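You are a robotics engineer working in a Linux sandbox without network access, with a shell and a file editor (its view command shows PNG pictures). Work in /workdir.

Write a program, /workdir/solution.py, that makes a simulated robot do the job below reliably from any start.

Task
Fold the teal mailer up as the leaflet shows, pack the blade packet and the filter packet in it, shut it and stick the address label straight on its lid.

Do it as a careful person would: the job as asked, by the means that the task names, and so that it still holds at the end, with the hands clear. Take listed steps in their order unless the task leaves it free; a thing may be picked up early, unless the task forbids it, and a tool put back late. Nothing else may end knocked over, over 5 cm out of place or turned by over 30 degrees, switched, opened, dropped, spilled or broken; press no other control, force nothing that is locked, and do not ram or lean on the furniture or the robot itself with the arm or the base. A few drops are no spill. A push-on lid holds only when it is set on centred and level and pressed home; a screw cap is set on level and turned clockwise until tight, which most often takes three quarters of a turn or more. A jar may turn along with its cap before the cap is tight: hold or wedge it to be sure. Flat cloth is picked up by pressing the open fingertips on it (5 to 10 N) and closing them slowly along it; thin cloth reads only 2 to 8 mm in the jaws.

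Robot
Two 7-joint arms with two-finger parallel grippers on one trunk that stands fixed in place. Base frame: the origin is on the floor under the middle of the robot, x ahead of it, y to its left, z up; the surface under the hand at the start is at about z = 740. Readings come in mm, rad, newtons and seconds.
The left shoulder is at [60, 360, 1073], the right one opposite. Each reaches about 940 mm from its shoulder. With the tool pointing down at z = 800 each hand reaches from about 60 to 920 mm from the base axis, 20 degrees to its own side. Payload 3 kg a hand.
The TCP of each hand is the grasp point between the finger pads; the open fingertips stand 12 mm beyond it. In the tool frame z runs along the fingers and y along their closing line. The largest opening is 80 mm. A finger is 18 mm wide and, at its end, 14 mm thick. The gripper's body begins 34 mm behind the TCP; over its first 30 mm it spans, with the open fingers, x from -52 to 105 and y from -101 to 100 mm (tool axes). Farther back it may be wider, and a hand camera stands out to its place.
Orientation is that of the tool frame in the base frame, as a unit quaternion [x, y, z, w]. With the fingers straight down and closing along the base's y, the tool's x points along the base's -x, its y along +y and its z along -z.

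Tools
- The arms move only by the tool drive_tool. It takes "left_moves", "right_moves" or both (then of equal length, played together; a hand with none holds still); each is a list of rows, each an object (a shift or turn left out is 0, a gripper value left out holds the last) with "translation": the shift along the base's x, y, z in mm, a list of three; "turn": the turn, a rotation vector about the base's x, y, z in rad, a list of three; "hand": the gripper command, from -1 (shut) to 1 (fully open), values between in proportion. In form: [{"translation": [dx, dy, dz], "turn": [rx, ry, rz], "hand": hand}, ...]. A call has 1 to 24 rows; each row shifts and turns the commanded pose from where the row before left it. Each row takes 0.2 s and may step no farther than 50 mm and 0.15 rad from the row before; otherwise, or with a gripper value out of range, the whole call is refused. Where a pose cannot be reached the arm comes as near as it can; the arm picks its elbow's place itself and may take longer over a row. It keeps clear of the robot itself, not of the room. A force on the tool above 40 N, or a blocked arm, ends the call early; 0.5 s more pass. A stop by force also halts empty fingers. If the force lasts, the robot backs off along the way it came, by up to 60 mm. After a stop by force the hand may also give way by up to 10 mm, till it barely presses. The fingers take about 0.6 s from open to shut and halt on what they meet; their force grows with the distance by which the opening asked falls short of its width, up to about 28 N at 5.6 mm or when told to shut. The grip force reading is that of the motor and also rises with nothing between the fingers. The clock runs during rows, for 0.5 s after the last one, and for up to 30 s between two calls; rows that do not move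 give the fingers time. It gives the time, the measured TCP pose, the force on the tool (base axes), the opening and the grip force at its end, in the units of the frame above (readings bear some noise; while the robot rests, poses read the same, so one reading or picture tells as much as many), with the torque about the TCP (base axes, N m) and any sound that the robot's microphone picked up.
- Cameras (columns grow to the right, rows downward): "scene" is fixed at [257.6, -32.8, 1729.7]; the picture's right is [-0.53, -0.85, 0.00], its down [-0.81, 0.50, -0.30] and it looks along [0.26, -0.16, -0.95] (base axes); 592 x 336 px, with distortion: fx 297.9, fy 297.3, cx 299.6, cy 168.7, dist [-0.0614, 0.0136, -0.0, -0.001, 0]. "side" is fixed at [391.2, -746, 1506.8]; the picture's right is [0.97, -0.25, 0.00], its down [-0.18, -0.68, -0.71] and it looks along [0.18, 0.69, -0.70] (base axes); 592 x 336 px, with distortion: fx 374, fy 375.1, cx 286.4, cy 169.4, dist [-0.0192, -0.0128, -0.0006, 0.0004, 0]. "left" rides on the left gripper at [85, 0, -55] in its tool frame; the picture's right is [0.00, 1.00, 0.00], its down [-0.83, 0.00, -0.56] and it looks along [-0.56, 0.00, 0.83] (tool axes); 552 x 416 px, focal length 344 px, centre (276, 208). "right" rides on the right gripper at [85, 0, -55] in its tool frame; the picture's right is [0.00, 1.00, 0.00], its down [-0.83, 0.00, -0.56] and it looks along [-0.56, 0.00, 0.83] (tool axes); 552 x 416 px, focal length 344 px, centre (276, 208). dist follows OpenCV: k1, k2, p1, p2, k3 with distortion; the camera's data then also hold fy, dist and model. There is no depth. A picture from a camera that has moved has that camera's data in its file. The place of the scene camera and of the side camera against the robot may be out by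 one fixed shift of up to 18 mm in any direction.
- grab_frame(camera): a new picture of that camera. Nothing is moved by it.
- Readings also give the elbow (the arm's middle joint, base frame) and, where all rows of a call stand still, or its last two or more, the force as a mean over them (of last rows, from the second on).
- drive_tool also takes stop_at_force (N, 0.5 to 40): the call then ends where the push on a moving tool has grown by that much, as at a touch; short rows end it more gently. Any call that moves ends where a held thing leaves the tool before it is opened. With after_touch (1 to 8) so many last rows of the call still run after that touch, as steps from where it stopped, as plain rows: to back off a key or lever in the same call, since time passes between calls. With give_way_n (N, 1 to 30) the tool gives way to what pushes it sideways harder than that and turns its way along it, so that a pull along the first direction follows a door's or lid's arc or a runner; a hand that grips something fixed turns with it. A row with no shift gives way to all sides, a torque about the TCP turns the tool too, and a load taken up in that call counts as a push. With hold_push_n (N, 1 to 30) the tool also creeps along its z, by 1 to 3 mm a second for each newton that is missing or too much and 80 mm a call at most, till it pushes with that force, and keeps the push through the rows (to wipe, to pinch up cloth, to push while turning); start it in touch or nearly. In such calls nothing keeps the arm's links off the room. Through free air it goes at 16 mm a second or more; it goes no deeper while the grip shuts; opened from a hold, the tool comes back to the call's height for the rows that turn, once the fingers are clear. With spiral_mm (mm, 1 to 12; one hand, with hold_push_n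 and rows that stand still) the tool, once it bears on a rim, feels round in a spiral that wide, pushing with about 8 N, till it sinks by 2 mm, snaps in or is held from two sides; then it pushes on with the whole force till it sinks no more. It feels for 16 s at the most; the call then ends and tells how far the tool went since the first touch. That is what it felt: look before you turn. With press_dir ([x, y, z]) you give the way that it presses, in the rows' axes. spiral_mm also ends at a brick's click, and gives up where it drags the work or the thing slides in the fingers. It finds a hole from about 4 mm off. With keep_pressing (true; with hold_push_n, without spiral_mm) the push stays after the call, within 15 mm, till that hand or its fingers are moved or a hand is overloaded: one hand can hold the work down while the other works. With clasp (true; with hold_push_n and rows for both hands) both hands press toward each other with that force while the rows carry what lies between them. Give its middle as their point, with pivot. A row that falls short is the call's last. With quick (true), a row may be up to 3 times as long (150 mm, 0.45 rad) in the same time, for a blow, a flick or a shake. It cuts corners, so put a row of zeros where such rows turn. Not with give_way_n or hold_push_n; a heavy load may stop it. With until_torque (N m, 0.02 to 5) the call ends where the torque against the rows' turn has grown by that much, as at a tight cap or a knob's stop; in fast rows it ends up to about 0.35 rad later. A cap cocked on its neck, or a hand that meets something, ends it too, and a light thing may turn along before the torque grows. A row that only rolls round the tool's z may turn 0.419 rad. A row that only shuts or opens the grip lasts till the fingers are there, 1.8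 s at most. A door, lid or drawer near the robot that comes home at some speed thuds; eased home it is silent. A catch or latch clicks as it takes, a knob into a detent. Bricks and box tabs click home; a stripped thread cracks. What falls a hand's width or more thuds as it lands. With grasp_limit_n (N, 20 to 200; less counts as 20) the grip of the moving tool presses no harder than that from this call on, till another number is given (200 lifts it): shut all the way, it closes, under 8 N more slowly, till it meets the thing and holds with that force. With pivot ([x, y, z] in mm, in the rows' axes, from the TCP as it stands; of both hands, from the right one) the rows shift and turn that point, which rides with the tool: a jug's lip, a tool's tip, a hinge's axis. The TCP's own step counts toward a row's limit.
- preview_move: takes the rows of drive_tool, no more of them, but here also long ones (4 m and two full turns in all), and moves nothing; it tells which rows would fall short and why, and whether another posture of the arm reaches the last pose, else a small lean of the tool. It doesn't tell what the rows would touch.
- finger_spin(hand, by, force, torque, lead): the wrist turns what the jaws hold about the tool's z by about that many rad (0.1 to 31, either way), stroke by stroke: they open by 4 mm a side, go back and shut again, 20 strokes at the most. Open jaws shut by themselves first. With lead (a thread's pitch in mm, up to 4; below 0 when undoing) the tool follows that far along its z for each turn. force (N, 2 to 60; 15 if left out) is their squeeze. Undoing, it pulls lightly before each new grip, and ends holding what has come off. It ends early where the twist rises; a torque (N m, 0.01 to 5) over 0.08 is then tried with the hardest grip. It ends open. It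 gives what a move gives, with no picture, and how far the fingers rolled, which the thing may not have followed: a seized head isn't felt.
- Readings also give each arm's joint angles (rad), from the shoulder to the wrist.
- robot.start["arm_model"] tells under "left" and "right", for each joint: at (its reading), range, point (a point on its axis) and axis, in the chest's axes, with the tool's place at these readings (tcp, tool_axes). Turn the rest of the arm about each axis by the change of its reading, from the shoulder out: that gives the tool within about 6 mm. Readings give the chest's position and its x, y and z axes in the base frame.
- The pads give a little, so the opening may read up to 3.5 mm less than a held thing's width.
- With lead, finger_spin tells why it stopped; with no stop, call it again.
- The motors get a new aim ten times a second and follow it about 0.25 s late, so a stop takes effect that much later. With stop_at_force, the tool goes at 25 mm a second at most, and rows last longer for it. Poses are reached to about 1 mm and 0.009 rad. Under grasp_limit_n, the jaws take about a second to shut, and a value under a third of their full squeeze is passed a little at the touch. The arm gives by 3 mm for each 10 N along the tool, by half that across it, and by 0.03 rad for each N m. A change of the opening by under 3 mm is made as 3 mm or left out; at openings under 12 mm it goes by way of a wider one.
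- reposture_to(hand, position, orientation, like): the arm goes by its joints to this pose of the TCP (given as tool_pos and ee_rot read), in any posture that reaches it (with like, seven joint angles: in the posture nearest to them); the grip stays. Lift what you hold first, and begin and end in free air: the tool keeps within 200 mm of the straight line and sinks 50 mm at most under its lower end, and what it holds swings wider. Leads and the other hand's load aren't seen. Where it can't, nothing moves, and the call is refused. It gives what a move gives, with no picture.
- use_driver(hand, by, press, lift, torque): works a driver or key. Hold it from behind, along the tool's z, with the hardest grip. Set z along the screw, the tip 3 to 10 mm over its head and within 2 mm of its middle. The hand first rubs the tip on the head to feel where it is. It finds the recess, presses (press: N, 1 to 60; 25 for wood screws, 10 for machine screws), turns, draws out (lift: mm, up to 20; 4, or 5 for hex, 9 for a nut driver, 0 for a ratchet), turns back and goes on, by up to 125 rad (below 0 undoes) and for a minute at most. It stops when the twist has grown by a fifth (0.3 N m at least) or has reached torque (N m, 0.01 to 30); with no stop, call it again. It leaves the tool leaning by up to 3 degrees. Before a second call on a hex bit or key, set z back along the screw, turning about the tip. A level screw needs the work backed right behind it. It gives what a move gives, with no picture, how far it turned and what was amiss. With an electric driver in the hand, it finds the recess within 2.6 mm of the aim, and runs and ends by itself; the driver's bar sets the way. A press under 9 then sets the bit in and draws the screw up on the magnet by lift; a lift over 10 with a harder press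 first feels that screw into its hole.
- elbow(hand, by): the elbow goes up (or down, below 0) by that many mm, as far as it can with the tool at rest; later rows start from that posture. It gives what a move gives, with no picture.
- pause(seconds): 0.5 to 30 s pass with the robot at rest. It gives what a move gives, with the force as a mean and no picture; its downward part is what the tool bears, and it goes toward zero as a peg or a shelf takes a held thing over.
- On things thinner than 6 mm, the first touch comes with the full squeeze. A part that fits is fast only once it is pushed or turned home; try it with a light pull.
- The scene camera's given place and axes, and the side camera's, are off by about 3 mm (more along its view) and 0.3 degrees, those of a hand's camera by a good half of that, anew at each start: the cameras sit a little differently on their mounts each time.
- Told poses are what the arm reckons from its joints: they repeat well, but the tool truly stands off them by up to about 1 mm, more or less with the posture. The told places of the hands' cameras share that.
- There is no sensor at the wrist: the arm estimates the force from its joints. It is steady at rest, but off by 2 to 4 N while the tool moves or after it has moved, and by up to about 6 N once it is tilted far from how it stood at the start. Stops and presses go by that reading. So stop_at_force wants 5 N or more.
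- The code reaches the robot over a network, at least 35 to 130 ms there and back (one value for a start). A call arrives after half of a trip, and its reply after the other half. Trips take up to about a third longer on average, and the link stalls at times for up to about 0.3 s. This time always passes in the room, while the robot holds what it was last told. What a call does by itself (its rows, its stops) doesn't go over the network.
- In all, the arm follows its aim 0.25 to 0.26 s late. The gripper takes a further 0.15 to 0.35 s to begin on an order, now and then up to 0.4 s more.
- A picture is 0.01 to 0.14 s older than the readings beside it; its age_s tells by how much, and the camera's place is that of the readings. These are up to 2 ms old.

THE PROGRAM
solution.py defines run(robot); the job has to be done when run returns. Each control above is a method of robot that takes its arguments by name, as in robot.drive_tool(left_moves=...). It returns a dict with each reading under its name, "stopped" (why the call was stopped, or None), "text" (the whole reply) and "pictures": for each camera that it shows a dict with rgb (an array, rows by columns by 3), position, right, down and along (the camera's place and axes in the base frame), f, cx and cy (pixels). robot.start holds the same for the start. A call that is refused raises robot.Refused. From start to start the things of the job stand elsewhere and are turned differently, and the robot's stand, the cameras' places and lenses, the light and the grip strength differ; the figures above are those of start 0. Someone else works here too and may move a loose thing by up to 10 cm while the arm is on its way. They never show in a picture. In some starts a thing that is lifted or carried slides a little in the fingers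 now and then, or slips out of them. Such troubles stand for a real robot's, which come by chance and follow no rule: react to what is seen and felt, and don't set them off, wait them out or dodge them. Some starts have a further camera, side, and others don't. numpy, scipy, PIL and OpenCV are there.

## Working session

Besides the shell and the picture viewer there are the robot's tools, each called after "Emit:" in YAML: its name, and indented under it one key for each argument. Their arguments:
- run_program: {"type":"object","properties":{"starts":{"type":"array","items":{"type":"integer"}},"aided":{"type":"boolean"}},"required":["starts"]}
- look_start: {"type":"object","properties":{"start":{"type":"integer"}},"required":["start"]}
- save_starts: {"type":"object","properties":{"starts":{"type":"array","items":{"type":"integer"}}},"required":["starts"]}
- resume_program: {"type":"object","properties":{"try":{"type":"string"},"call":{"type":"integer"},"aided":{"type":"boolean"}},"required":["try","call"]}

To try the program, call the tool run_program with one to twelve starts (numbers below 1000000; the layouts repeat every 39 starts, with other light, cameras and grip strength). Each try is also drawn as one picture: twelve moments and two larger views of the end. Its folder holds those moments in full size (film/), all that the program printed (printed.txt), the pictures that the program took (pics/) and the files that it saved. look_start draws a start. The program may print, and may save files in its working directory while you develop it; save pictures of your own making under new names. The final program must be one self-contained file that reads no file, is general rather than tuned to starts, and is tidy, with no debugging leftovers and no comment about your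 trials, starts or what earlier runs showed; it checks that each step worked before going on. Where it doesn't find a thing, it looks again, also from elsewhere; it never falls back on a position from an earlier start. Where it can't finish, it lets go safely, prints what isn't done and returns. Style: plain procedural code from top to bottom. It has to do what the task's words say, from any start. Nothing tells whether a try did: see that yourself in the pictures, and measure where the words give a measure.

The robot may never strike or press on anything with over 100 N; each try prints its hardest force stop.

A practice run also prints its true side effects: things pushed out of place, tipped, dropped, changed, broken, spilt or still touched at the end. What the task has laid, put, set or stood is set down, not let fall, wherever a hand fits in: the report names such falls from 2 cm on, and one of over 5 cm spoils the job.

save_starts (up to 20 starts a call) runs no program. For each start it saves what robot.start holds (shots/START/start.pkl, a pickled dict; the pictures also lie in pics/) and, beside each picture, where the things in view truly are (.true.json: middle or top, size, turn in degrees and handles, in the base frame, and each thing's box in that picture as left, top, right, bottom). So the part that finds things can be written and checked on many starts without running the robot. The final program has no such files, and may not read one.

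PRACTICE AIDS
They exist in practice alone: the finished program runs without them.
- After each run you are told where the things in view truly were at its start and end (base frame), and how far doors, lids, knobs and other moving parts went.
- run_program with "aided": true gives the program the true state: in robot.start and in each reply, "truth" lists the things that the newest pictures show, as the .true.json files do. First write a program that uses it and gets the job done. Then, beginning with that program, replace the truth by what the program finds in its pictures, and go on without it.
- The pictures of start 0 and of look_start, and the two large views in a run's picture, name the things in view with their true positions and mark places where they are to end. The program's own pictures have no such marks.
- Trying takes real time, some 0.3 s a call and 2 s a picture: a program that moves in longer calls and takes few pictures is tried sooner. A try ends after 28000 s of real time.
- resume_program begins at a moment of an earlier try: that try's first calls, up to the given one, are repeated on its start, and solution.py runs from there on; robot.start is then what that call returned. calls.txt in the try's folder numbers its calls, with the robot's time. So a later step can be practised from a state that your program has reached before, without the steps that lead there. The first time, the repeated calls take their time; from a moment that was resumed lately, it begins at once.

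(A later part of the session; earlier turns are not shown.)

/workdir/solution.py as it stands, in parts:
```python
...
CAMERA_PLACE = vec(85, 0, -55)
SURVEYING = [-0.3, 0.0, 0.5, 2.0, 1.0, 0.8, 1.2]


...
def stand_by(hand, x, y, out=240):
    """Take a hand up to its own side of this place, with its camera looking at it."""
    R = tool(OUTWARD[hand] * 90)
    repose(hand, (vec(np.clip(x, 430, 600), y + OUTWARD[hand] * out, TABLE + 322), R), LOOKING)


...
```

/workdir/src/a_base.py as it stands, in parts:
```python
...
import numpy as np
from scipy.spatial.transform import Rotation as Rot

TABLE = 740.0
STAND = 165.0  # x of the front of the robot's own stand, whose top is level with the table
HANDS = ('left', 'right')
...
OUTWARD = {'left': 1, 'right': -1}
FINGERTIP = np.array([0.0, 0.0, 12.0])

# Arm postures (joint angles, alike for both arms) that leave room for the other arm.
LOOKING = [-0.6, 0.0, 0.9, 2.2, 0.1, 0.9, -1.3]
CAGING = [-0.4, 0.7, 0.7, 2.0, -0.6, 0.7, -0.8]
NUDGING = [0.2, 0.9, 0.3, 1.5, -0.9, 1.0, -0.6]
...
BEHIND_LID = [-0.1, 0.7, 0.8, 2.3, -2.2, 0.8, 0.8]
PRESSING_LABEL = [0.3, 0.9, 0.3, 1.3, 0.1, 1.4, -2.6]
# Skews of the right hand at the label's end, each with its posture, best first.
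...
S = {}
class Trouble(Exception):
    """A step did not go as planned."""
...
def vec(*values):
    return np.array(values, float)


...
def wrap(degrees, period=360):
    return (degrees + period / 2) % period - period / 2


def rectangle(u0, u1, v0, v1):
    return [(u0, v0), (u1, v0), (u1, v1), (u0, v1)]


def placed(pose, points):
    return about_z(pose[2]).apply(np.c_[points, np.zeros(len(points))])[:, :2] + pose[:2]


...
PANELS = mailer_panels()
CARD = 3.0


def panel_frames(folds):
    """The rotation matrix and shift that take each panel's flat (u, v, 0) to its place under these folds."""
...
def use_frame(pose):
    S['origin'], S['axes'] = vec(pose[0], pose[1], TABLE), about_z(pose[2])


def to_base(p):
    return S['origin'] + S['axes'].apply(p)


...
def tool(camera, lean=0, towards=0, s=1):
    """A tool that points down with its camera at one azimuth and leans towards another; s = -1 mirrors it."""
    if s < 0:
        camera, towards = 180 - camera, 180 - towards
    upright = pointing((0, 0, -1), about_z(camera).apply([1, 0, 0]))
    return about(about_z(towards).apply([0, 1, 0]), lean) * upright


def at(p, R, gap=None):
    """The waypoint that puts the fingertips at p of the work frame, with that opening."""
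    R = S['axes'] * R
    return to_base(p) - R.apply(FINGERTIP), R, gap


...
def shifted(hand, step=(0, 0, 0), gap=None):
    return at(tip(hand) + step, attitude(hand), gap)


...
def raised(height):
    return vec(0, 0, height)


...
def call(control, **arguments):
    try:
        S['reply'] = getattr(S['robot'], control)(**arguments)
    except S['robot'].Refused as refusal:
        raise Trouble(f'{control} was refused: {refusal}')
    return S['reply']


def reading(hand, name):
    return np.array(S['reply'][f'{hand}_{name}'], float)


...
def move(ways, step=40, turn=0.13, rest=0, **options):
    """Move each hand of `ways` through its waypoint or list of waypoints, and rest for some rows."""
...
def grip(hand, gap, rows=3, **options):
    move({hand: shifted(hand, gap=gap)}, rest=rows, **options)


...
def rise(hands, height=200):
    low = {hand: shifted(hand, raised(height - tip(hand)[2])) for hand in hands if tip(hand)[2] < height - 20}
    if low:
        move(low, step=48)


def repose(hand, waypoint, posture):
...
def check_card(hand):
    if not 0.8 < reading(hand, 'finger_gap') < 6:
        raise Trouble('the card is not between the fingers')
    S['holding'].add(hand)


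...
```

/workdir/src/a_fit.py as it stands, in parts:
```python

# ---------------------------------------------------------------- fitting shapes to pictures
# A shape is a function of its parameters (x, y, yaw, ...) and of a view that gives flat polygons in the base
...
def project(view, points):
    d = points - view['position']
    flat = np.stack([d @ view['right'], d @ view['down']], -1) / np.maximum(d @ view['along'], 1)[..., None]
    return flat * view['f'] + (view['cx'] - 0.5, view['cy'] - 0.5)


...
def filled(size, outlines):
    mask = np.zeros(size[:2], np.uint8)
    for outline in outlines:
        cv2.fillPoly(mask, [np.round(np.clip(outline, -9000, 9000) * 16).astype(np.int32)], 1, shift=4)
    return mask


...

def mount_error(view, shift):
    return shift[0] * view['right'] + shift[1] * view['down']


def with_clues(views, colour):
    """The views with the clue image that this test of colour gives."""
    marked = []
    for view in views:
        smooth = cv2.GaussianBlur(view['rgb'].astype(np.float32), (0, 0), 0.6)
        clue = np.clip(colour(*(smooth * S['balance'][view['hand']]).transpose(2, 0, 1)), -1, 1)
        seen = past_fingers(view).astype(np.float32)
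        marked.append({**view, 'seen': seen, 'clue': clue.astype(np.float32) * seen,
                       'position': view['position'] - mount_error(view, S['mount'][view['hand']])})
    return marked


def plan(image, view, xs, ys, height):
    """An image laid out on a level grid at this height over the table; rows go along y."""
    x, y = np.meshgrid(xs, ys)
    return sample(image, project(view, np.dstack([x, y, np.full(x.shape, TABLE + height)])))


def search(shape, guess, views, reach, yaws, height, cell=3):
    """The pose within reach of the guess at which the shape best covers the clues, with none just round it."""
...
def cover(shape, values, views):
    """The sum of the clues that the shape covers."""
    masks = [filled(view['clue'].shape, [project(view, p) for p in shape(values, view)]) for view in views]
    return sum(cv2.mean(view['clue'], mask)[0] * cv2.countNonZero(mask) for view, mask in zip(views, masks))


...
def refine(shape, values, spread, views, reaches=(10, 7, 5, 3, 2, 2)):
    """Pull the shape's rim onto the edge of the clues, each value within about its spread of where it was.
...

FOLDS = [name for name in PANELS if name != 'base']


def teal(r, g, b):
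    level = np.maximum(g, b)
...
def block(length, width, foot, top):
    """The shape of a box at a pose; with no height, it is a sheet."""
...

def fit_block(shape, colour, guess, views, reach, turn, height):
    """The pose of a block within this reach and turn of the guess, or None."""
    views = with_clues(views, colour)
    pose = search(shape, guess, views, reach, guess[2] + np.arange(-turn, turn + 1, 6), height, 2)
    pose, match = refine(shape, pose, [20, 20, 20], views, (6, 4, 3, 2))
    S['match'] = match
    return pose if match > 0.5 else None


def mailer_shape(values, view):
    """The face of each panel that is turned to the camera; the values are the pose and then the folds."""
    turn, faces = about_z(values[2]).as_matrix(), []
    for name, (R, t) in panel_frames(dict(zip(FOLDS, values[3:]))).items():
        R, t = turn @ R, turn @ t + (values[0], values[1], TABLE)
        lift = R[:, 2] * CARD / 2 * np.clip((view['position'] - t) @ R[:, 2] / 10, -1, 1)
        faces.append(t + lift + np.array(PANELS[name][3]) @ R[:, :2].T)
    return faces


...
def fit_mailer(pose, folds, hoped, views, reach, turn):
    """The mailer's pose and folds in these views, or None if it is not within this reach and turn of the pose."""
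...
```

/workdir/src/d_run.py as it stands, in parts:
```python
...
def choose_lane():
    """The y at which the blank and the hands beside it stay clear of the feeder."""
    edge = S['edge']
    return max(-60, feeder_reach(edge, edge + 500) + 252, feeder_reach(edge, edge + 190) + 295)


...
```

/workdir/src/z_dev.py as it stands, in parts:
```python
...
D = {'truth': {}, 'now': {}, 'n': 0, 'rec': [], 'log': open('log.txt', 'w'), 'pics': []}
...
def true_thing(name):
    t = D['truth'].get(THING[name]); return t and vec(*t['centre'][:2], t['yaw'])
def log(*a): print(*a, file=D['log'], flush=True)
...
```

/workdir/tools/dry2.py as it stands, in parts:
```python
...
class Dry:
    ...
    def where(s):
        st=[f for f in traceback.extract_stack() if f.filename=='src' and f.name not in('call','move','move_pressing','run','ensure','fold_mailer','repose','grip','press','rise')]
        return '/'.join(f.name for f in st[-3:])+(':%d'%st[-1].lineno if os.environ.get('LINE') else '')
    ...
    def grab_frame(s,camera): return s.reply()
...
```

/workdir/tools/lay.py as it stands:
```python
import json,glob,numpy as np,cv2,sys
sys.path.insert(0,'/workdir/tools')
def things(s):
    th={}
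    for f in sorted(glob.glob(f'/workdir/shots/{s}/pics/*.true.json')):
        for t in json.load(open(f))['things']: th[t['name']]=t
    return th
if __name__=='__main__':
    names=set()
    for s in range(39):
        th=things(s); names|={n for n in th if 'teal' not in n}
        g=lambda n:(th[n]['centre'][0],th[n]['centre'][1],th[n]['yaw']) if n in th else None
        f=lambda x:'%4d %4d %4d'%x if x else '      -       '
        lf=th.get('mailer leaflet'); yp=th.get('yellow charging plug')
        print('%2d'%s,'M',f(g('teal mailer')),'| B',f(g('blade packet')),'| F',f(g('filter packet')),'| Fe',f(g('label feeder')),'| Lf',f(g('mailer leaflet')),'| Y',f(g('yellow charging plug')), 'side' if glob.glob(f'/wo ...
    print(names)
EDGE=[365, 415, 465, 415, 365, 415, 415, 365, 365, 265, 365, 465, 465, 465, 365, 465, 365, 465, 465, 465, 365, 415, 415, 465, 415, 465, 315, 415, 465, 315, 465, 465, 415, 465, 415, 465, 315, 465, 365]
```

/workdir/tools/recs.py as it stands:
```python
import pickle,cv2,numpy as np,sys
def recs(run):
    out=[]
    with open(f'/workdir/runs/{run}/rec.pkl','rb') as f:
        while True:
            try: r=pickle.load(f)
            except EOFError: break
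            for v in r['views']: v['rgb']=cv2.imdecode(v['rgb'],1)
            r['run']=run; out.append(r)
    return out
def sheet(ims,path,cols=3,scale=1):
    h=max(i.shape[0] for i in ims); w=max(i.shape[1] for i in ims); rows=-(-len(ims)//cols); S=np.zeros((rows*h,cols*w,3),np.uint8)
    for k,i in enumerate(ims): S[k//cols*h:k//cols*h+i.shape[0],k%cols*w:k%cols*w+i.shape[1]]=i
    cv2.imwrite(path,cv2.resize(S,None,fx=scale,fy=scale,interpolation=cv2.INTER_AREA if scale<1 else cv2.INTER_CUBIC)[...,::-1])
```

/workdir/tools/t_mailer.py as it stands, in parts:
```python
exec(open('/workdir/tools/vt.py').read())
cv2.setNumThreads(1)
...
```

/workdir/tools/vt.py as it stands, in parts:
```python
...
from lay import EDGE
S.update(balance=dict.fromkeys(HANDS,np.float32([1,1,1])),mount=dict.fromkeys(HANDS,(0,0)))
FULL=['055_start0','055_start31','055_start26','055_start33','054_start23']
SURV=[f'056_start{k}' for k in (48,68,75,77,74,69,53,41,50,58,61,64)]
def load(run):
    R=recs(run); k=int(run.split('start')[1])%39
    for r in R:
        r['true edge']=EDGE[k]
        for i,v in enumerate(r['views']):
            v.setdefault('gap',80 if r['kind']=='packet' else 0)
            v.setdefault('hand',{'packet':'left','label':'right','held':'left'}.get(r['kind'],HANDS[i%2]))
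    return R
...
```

View /workdir/out/a.png

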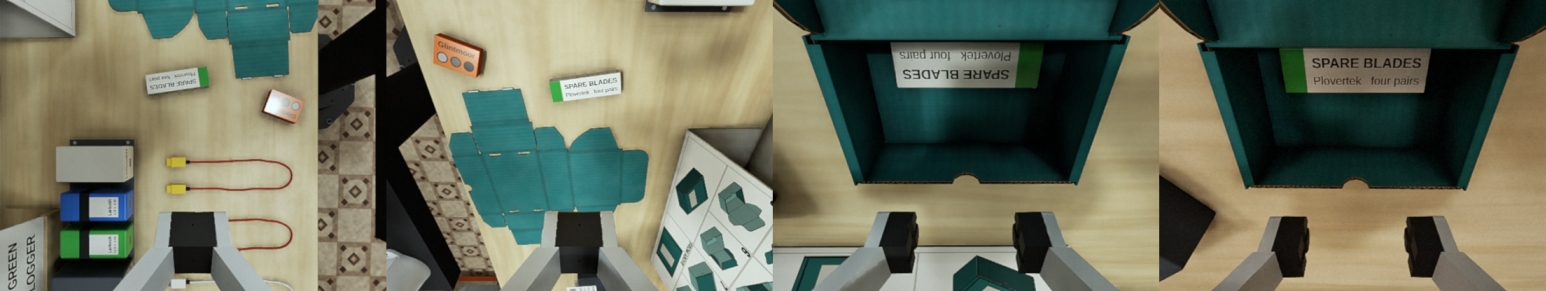

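```bash
cd /workdir; cp -r src src_aided; python - <<'E'
s=open('src/a_fit.py').read()
s=s.replace('''def mount_error(view, shift):
    return shift[0] * view['right'] + shift[1] * view['down']
''','''def across_view(view, shift):
    return shift[0] * view['right'] + shift[1] * view['down']


def remounted(view):
    """The view set right for its camera's mount, whose error is taken as half a shift and half a turn."""
    half = S['mount'][view['hand']] / 2
    cx, cy = (view['cx'], view['cy']) + half * view['f'] / 450
    return {**view, 'position': view['position'] - across_view(view, half), 'cx': cx, 'cy': cy}
''')
s=s.replace('''        marked.append({**view, 'seen': seen, 'clue': clue.astype(np.float32) * seen,
                       'position': view['position'] - mount_error(view, S['mount'][view['hand']])})
''','''        marked.append({**remounted(view), 'seen': seen, 'clue': clue.astype(np.float32) * seen})
''')
a=s.index('def fit_block'); b=s.index('def mailer_shape')
s=s[:a]+'''def fit_block(shape, colour, guess, views, reach, turn):
    """The pose of a block within this reach and turn of the guess, from the view that shows it best, or None."""
    fits = []
    for view in with_clues(views, colour):
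        top = shape(guess, view)[0][0, 2] - TABLE
        pose = search(shape, guess, [view], reach, guess[2] + np.arange(-turn, turn + 1, 6), top, 2)
        pose, match = refine(shape, pose, [20, 20, 20], [view], (6, 4, 3, 2))
        area = cv2.countNonZero(filled(view['clue'].shape, [project(view, p) for p in shape(pose, view)]))
        filling = cover(shape, pose, [view]) / max(area, 500)
        fits.append((match * (filling > 0.2), pose))
    match, pose = max(fits, key=lambda fit: fit[0])
    S['match'] = match
    return pose if match > 0.55 else None


'''+s[b:]
s=s.replace('''def mailer_shape(values, view):''','''def packet_shape(name):
    return block(*PACKETS[name], 0, 17)


def mailer_shape(values, view):''')
s=s.replace("FOLDS = [name for name in PANELS if name != 'base']\n\n\n","")
open('src/a_fit.py','w').write(s)
s=open('src/a_base.py').read()
s=s.replace("CARD = 3.0\n","FOLDS = [name for name in PANELS if name != 'base']\n")
s=s.replace("FINGERTIP = np.array([0.0, 0.0, 12.0])\n","""FINGERTIP = np.array([0.0, 0.0, 12.0])
CAMERA_PLACE = np.array([85.0, 0.0, -55.0])
CARD = 3.0
PACKETS = {'blade': (110, 34), 'filter': (62, 42)}
""")
s=s.replace("LOOKING = [","SURVEYING = [-0.3, 0.0, 0.5, 2.0, 1.0, 0.8, 1.2]\nLOOKING = [")
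s=s.replace("PRESSING_LABEL =","OVER_FEEDER = [0.0, 0.3, 0.0, 2.0, 0.0, 0.9, 0.3]\nPRESSING_LABEL =")
s=s.replace('''        raise Trouble(f'{control} was refused: {refusal}')
''','''        raise Trouble(f'{control} was refused: {refusal}')
    S['clicks'] += S['reply']['text'].partition('heard:')[2].count('click')
''')
open('src/a_base.py','w').write(s)
E
cat > src/b_vision.py <<'E'

# ---------------------------------------------------------------- reading the pictures

def balance_colours(views):
    """Scale each camera's colours so that the table has the same hue in all pictures."""
    for hand in HANDS:
        r, g, b = np.vstack([plan(view['rgb'], view, np.arange(480, 660, 6), np.arange(-450, 450, 6), 0).reshape(-1, 3)
                             for view in views if view['hand'] == hand]).T.astype(float)
        table = (r > 70) & (r < 250) & (b < 0.93 * r) & (g > 0.7 * r) & (g < 1.05 * r)
        if not table.any():
            raise Trouble('the table is not to be seen')
        red, blue = np.median([r[table] / g[table], b[table] / g[table]], axis=1)
        S['balance'][hand] = np.float32([1.11 / red, 1, 0.78 / blue])


def read_blank(views):
    """Find the flat blank, and from its place in the several views how each camera sits on its mount."""
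    def shape(values, view):
        shift = across_view(view, values[3:].reshape(2, 2)[HANDS.index(view['hand'])])
        return [face + shift for face in mailer_shape(np.r_[values[:3], np.zeros(len(FOLDS))], view)]

    S['mount'] = dict.fromkeys(HANDS, vec(0, 0))
    views = with_clues(views, teal)
    values = search(shape, vec(580, -20, 0, 0, 0, 0, 0), views, 260, np.arange(-180, 180, 5), CARD, 5)
    values, match = refine(shape, values, [20, 20, 10, 2, 2, 2, 2], views)
    S['match'] = match
    if match < 0.6:
        raise Trouble('the flat blank is not to be seen')
    S['pose']['mailer'], S['mount'] = values[:3], dict(zip(HANDS, values[3:].reshape(2, 2)))


def read_edge(views):
    """The table's front edge is the last line along y, coming from the floor, at which the colour jumps."""
    xs, ys, jumps = np.arange(STAND + 40, 540, 0.5), np.arange(-420, 480, 4), []
    for view in with_clues(views, teal):
        bare = cv2.erode(view['seen'] * (view['clue'] < 0), np.ones((9, 9), np.uint8))
        colours = plan(np.log(view['rgb'] + np.float32(20)), view, xs, ys, 0)
        jump = np.abs(colours[:, 6:] - colours[:, :-6]).sum(2)
        jumps.append(np.where(plan(bare, view, xs[3:-3], ys, 0) > 0.99, jump, np.nan))
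    jumps, xs = np.ma.median(np.ma.masked_invalid(np.vstack(jumps)), axis=0).filled(0), xs[3:-3]
    if jumps.max() < 0.25:
        raise Trouble("the table's edge is not to be seen")
    jumps *= np.abs(xs - xs[jumps >= 0.25][-1]) < 7
    S['edge'] = np.average(xs, weights=np.maximum(jumps - jumps.max() / 2, 0))


def read_label(views, guess, reach):
    """Find the dark feeder, and the label that sticks out of it towards the robot."""
    feeder = search(block(120, 118, 0, 75), guess, with_clues(views, dark), reach, np.arange(-132, -47, 12), 40, 4)
    label = fit_block(block(50, 75, 75, 75), label_white, vec(feeder[0] - 40, feeder[1], -90), views, 60, 60)
    if label is None:
        raise Trouble('the label is not to be seen')
    S['pose']['label'], S['pose']['feeder'] = label, vec(*placed(label, [(0, 45)])[0], label[2])


def read_packet(name, views, guess, reach):
    pose = fit_block(packet_shape(name), white_or_green if name == 'blade' else orange, guess, views, reach, 90)
    if pose is None:
        raise Trouble(f'the {name} packet is not to be seen')
    S['pose'][name] = pose


def read_clutter(view):
    """Points (x, y, height) on whatever else is on the left of the table: thin things are low, thick ones tall."""
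    view, = with_clues([view], wood)
    ours = mailer_shape(np.r_[S['pose']['mailer'], np.zeros(len(FOLDS))], view)
    ours += [face for name in PACKETS for face in packet_shape(name)(S['pose'][name], view)]
    ours = cv2.dilate(filled(view['clue'].shape, [project(view, face) for face in ours]), np.ones((13, 13), np.uint8))
    xs, ys = np.arange(S['edge'] + 8, S['edge'] + 520, 2), np.arange(-100, 640, 2)
    other = plan(np.float32((view['clue'] <= 0) > ours), view, xs, ys, 0) > 0.4
    tall = cv2.morphologyEx(np.uint8(other), cv2.MORPH_OPEN, np.ones((13, 13), np.uint8)) > 0
    x, y = np.meshgrid(xs, ys)
    unseen = plan(view['seen'], view, xs, ys, 0) == 0
    at_back = (x > S['edge'] + 410) & (tall | unseen) | (x > S['edge'] + 495)
    heights = cv2.dilate(np.select([at_back, tall, other], [300, 70, 13]).astype(np.float32), np.ones((3, 3), np.uint8))
    S['clutter'] = np.dstack([x, y, heights])[::3, ::3][heights[::3, ::3] > 0]


def read_mailer(views, reach, turn):
    fit = fit_mailer(S['pose']['mailer'], S['folds'], S['hoped'], views, reach, turn)
    if fit is None:
        raise Trouble('the mailer is not to be seen')
    S['pose']['mailer'], S['hoped'] = fit[0], {}
    S['folds'].update(fit[1])


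# ---------------------------------------------------------------- looking

def photograph(hand):
    picture = S['robot'].grab_frame(camera=hand)['pictures'][hand]
    return {**picture, 'hand': hand, 'gap': float(reading(hand, 'finger_gap'))}


def stand_by(hand, x, y, out=240):
    """Take a hand up to its own side of this place, with its camera looking at it."""
    R = tool(OUTWARD[hand] * 90)
    repose(hand, (vec(np.clip(x, 430, 600), y + OUTWARD[hand] * out, TABLE + 322), R), LOOKING)


def views_from_both_sides(x, y):
    rise(HANDS)
    for hand in HANDS:
        stand_by(hand, x, y)
    move({hand: shifted(hand, gap=80) for hand in HANDS}, rest=3)
    S['views'] = [photograph(hand) for hand in HANDS]
    return S['views']


def view_from_above(hand, x, y):
    use_frame((0, 0, 0))
    R = tool(-OUTWARD[hand] * 90, 34, OUTWARD[hand] * 90)
    repose(hand, at(vec(x, y, 440) + R.apply(FINGERTIP - CAMERA_PLACE), R), SURVEYING)
    grip(hand, 80)
    return photograph(hand)


def from_any(places, attempt):
    """Make an attempt at seeing something from each of these places, until one succeeds."""
    for place in places[:-1]:
        try:
            return attempt(place)
        except Trouble as trouble:
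            print(f'Looking from elsewhere: {trouble}')
    return attempt(places[-1])


def survey(x):
    left, right = (view_from_above(hand, x, OUTWARD[hand] * 370) for hand in HANDS)
    views = [left, right] + views_from_both_sides(x - 60, 0)
    balance_colours(views)
    read_blank(views)
    read_edge(views)
    read_label([right], vec(S['edge'] + 280, -350, -90), 180)
    for name in PACKETS:
        read_packet(name, [left, views[2]], vec(S['edge'] + 240, 240, 0), 220)
    read_clutter(left)


def look():
    """Photograph the mailer from both sides and bring its pose and folds up to date."""
    def attempt(place):
        x, y, reach, turn = place
        read_mailer(views_from_both_sides(x, y), reach, turn)

    use_frame(S['pose']['mailer'])
    x, y, _ = to_base((0, 45 if (S['folds'] | S['hoped'])['lid'] < 45 else 0, 0))
    half_turn = 85 if S['folds']['lid'] > 60 else 180
    from_any([(x, y, 120, 40), (x + 30, y, 200, half_turn), (S['edge'] + 190, S['lane'], 300, half_turn)], attempt)
    use_frame(S['pose']['mailer'])


def look_for_packet(name):
    """Find a packet in the last look at the mailer, or else from above."""
    def attempt(place):
        views = S['views'] if place is None else [view_from_above('left', *place)]
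        read_packet(name, views, S['pose'][name], 60 if place is None else 330)

    x = min(S['edge'] + 220, 640)
    from_any([None, (x, S['lane'] + 200), (x - 70, S['lane'] + 130), (x, S['lane'] + 300)], attempt)


def check_still_there():
    before = S['pose']['mailer']
    read_mailer([photograph(hand) for hand in HANDS], 120, 30)
    moved, S['pose']['mailer'] = S['pose']['mailer'] - before, before
    if np.linalg.norm(moved[:2]) > 9 or abs(wrap(moved[2])) > 4:
        raise Trouble('the mailer has been moved')


def look_at_label():
    def attempt(step):
        x, y, _ = S['pose']['feeder']
        use_frame((0, 0, 0))
        repose('right', at(vec(x - 90, y, 210) + step, tool(180)), OVER_FEEDER)
        grip('right', 80)
        read_label([photograph('right')], S['pose']['feeder'], 130)

    from_any([(0, 0, 0), (-30, 60, 40), (20, -40, 80)], attempt)
    return S['pose']['label']


def label_in_sight(views, pose, height, reach):
    return fit_block(block(50, 75, height, height), label_white, pose, views, reach, 30)


# ---------------------------------------------------------------- room for the hand

def grid(u0, u1, v0, v1, z):
    u, v = np.meshgrid(np.linspace(u0, u1, int((u1 - u0) / 7) + 2), np.linspace(v0, v1, int((v1 - v0) / 7) + 2))
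    return np.c_[u.ravel(), v.ravel(), np.full(u.size, z)]


def at_pose(pose, points):
    return np.c_[placed(pose, points[:, :2]), points[:, 2]]


def packet_points(name, height):
    length, width = PACKETS[name]
    return grid(-length / 2, length / 2, -width / 2, width / 2, height)


def hand_points(gap):
    """Points on the underside of a hand, from the middle of its fingertips, in tool axes."""
    wrist = [(45 * np.cos(a), 45 * np.sin(a), -back) for a in np.arange(0, 6.2, 0.4) for back in (112, 170, 230)]
    return np.vstack([grid(-10, 10, gap / 2, gap / 2 + 14, 0), grid(-10, 10, -gap / 2 - 14, -gap / 2, 0),
                      grid(-10, 10, gap / 2 + 26, gap / 2 + 26, -34), grid(-10, 10, -gap / 2 - 26, -gap / 2 - 26, -34),
                      grid(-12, 12, -95, 95, -46), grid(-21, 21, -103, 103, -55), grid(-52, -24, -20, 20, -50),
                      grid(68, 106, -16, 16, -54), wrist])


def surroundings(name):
    """Points (x, y, height) on everything but this packet."""
    other, = set(PACKETS) - {name}
    card = []
    for panel, (R, t) in panel_frames(S['folds']).items():
        outline = np.float32(PANELS[panel][3])
        (u0, v0), (u1, v1) = outline.min(0), outline.max(0)
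        card += [t + R @ p + raised(CARD / 2) for p in grid(u0, u1, v0, v1, 0)
                 if cv2.pointPolygonTest(outline, tuple(p[:2]), True) > -1]
    return np.vstack([S['clutter'], at_pose(S['pose'][other], packet_points(other, 18)),
                      at_pose(S['pose']['mailer'], np.array(card))])


def clearance(points, things):
    """How far these points stay beside or above the things, up to 14 mm; height counts threefold."""
    low, high = points.min(0)[:2] - 14, points.max(0)[:2] + 14
    things = things[((things[:, :2] > low) & (things[:, :2] < high)).all(1)]
    gaps = np.maximum(cdist(points[:, :2], things[:, :2]) - 3, 3 * (points[:, 2:] - things[:, 2]))
    return gaps.min(initial=14)


def grips(name, plain):
    """Ways to take a packet: the fingertips' place on it, the tool's turn and lean, its opening, and a drawback."""
    packing_turn = 0 if name == 'blade' else 90
    turns = [packing_turn] if plain or name == 'blade' else [90, 0]
    shifts = [0] if plain or name == 'filter' else [0, 28, -28]
    leans = [(0, 0)] + [(13, towards) for towards in range(0, 360, 45) if not plain]
    return [{'spot': vec(shift, 0, 6 + lean / 6), 'turn': turn + flip, 'lean': (lean, towards),
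             'width': PACKETS[name][turn == 0], 'gap': min(80, PACKETS[name][turn == 0] + spare),
             'drawback': abs(shift) / 14 + lean / 4 + (24 - spare) / 4}
            for turn in turns for flip in (0, 180) for shift in shifts for lean, towards in leans for spare in (24, 14)]


def camera_azimuth(pose, grip):
    return (pose[2] + grip['turn'] + 45) % 360 - 45


def room_for(grip, pose, things):
    """The clearance of the left hand when it holds a packet at this pose; none where its wrist can't turn so far."""
    if not 20 < camera_azimuth(pose, grip) < 250:
        return -99
    hand = tool(grip['turn'], *grip['lean']).apply(hand_points(grip['gap'])) + grip['spot']
    return clearance(at_pose(pose, hand), things)


def best_grip(name, pose, things, plain):
    """The grip that leaves most room, and that room; a plain grip is one that also fits into the mailer."""
    rated = [(grip, room_for(grip, pose, things)) for grip in grips(name, plain)]
    return max(rated, key=lambda pair: pair[1] - pair[0]['drawback'] - abs(camera_azimuth(pose, pair[0]) - 135) / 200)


def free_spot(name, grip):
    """A pose beside the lane at which a packet can be set down with this grip and be taken up again for packing."""
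    things, best = surroundings(name), (3, None)
    yaw = 180 if abs(wrap(grip['turn'] + 45, 180)) < 90 and (grip['turn'] % 360 in (0, 270)) else 0
    xs = S['edge'] + np.arange(75, 300, 12)
    for y in S['lane'] + np.arange(264, 420, 12):
        for x in xs if name == 'blade' else xs[::-1]:
            pose = vec(x, y, yaw)
            room = clearance(at_pose(pose, packet_points(name, 0)), things)
            if room > best[0]:
                room = min(room, room_for(grip, pose, things) + 4, best_grip(name, pose, things, True)[1] + 4)
                best = max(best, (room, pose), key=lambda pair: pair[0])
    if best[1] is None:
        raise Trouble(f'there is no room for the {name} packet')
    return best[1]
E
sed -i "s/^from scipy.spatial.transform/from scipy.spatial.distance import cdist\nfrom scipy.spatial.transform/" src/a_base.py
python - <<'E'
s=open('/workdir/src/b_vision.py').read()
s=s.replace("yaw = 180 if abs(wrap(grip['turn'] + 45, 180)) < 90 and (grip['turn'] % 360 in (0, 270)) else 0","yaw = 180 if grip['turn'] in (0, 270) else 0")
open('/workdir/src/b_vision.py','w').write(s)
E
cat > /tmp/a.py <<'E'
exec(open('/workdir/tools/vt.py').read())
ims=[]
for run in SURV+FULL:
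    R=load(run); r=R[0]; V=r['views']; D['truth']=r['truth']; S.update(pose={},balance={},folds=dict.fromkeys(PANELS,0.0),hoped={})
    balance_colours(V); read_blank(V); read_edge(V); read_label(V[1:2],vec(S['edge']+280,-350,-90),180); s=run[9:]+' e %.1f'%(S['edge']-r['true edge'])
    for n in PACKETS:
        read_packet(n,[V[0],V[2]],vec(S['edge']+240,240,0),220); e=S['pose'][n]-true_thing(n); s+=' %s(%.0f %.0f %.0f %.2f)'%(n[0],*e[:2],wrap(e[2],180),S['match'])
    read_clutter(V[0]); S['lane']=choose_lane(); s+=' lane %.0f'%S['lane']
    im=np.full((500,560,3),255,np.uint8); px=lambda p:(int(p[0]-S['edge']+20),int(p[1]-40))
    for p in S['clutter']: cv2.circle(im,px(p),2,{13:(255,150,0),70:(200,0,0),300:(0,0,0)}[int(p[2])],-1)
    t0=time.time()
    for n in PACKETS:
        th=surroundings(n); pose=S['pose'][n]; g0,r0=best_grip(n,pose,th,True); g,rm=best_grip(n,pose,th,False)
        s+=' | plain %.0f best %.0f t%d l%s s%d g%d'%(r0,rm,g['turn'],g['lean'],g['spot'][0],g['gap'])
        for p in at_pose(pose,tool(g['turn'],*g['lean']).apply(hand_points(g['gap']))+g['spot']): cv2.circle(im,px(p),1,(0,0,255),-1)
        cv2.polylines(im,[np.int32([px(p) for p in at_pose(pose,np.c_[rectangle(*np.outer(PACKETS[n],(-.5,.5)).ravel()),np.zeros(4)])])],True,(0,160,0),2)
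        try:
            S['pose'][n]=free_spot(n,g); s+=' ->%d,%d'%(S['pose'][n][0]-S['edge'],S['pose'][n][1]-S['lane'])
            cv2.polylines(im,[np.int32([px(p) for p in at_pose(S['pose'][n],np.c_[rectangle(*np.outer(PACKETS[n],(-.5,.5)).ravel()),np.zeros(4)])])],True,(255,0,255),2)
        except Trouble: s+=' NOSPOT'
    for p in th[th[:,2]<5]: cv2.circle(im,px(p),1,(0,150,150),-1)
    cv2.putText(im,run[9:],(5,25),0,1,(0,0,0),2); ims.append(im); print(s,'%.1fs'%(time.time()-t0),flush=True)
sheet(ims,'/workdir/out/a.png',6,0.55)
E
cp /tmp/a.py tools/t_survey.py; sed -i "s/mount=dict.fromkeys(HANDS,(0,0))/mount=dict.fromkeys(HANDS,vec(0,0))/" tools/vt.py; time python /tmp/a.py; cat /tmp/o2
```

```text
48 e 1.2 b(1 -2 -1 1.00) f(1 -1 -0 0.97) lane -13 | plain 3 best 14 t180 l(0, 0) s28 g58 ->75,264 | plain -2 best 14 t180 l(13, 0) s0 g66 ->291,264 0.6s
68 e -2.4 b(-2 1 -1 0.99) f(-2 1 -1 1.00) lane -60 | plain 14 best 14 t180 l(0, 0) s0 g58 ->75,264 | plain -2 best -2 t90 l(0, 0) s0 g80 ->291,264 0.7s
75 e 0.2 b(1 -1 0 0.99) f(2 0 -0 0.99) lane -60 | plain 14 best 14 t180 l(0, 0) s0 g58 ->75,264 | plain 14 best 14 t180 l(0, 0) s0 g66 ->290,264 0.9s
77 e -0.7 b(1 -2 0 0.95) f(1 -1 -0 1.00) lane -17 | plain -2 best 9 t0 l(13, 90) s0 g58 ->75,264 | plain 14 best 14 t270 l(0, 0) s0 g80 ->291,264 0.7s
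74 e 0.2 b(0 2 -0 0.99) f(2 2 0 0.99) lane 91 | plain 12 best 14 t180 l(0, 0) s-28 g58 ->230,288 | plain 1 best 14 t0 l(0, 0) s0 g66 NOSPOT 2.0s
69 e -1.4 b(-0 4 -0 1.00) f(2 4 -0 1.00) lane 122 | plain 1 best 14 t180 l(13, 270) s0 g58 ->219,264 | plain 14 best 14 t90 l(0, 0) s0 g80 ->279,312 1.2s
53 e 2.0 b(-6 2 -1 0.85) f(-4 2 -1 0.98) lane -46 | plain -3 best -3 t0 l(0, 0) s0 g58 ->255,264 | plain 14 best 14 t270 l(0, 0) s0 g80 ->123,264 1.2s
41 e -0.2 b(1 -0 0 1.00) f(1 1 0 0.99) lane -14 | plain 14 best 14 t180 l(0, 0) s0 g58 ->147,264 | plain 10 best 14 t180 l(0, 0) s0 g66 ->291,264 1.0s
50 e -1.2 b(-2 2 -0 0.98) f(-2 2 0 1.00) lane 6 | plain 14 best 14 t180 l(0, 0) s0 g58 ->75,264 | plain 14 best 14 t180 l(0, 0) s0 g66 ->291,264 0.9s
58 e -0.5 b(-0 -1 0 0.99) f(-1 -1 -0 0.94) lane -40 | plain 13 best 13 t180 l(0, 0) s0 g48 ->231,300 | plain 14 best 14 t90 l(0, 0) s0 g80 ->111,264 0.9s
61 e -2.1 b(-2 -0 -0 1.00) f(-1 -1 -0 1.00) lane 36 | plain -2 best 14 t180 l(0, 0) s28 g58 ->231,264 | plain 14 best 14 t270 l(0, 0) s0 g80 ->111,264 1.0s
64 e -1.1 b(-1 1 1 0.72) f(-0 5 1 1.00) lane -60 | plain 14 best 14 t180 l(0, 0) s0 g58 ->75,264 | plain 14 best 14 t90 l(0, 0) s0 g80 ->291,264 1.0s
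0 e 1.8 b(0 -5 0 0.92) f(2 -0 0 1.00) lane -60 | plain 14 best 14 t180 l(0, 0) s0 g58 ->75,264 | plain -2 best 14 t180 l(13, 225) s0 g66 ->291,264 0.7s
31 e -1.4 b(-1 3 0 0.99) f(-0 3 -0 0.99) lane -49 | plain 14 best 14 t0 l(0, 0) s0 g58 ->74,264 | plain 14 best 14 t180 l(0, 0) s0 g66 ->290,264 0.9s
next 5.6s [0.67 0.69 0.81 0.98]
055_start31 165 [-0.5  1.4 -0.3] 0.76 w+=57(93)
055_start31 255 [-0.8  1.9 -0.1] 0.83 w+=92(84)
055_start31 485 [ 0.1  3.1 -0.2] 0.81 li=81(92)
055_start31 577 [ 0.1  2.8 -0.1] 0.79 li=82(91)
055_start33 190 [ 1.2 -2.3 -0.2] 0.72 w-=56(92)
055_start33 257 [ 1.6 -1.9 -0.1] 0.90 w+=92(84)
055_start33 454 [ 2.2 -1.4 -0.5] 0.73 tu=24(16)
054_start23 175 [-0.6  0.8  0.5] 0.71 w-=55(93)
exp 5.5s [0.58 0.68 0.81 0.99]Traceback (most recent call last):
  File "/tmp/a.py", line 7, in <module>
    read_packet(n,[V[0],V[2]],vec(S['edge']+240,240,0),220); e=S['pose'][n]-true_thing(n); s+=' %s(%.0f %.0f %.0f %.2f)'%(n[0],*e[:2],wrap(e[2],180),S['match'])
    ~~~~~~~~~~~^^^^^^^^^^^^^^^^^^^^^^^^^^^^^^^^^^^^^^^^^^^^
  File "sol", line 691, in read_packet
Trouble: the filter packet is not to be seen

real	1m38.015s
user	1m36.710s
sys	0m1.640s
```

```bash
cd /workdir; ls; ls src tools; wc -l src/*; cat tools/mkdev
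```

```text
__pycache__
dev
out
pics
runs
shots
solution.py
src
src_aided
start0
tools
src:
a_base.py
a_fit.py
b_vision.py
c_steps.py
d_run.py
z_dev.py

tools:
L
dry.py
dry2.py
geo.py
geom.py
kin.py
lay.py
mk
mkdev
mont.py
post.py
pq
pr
recs.py
rect.py
sim.py
summ.py
t_mailer.py
t_survey.py
top.py
vt.py
  350 src/a_base.py
  282 src/a_fit.py
  276 src/b_vision.py
  594 src/c_steps.py
   62 src/d_run.py
   92 src/z_dev.py
 1656 total
#!/bin/bash
cd /workdir; cat src/{a_base,b_vision,c_steps,d_run,z_dev}.py "$@" > solution.py; python -c "import ast;ast.parse(open('solution.py').read())"; wc -l solution.py
```

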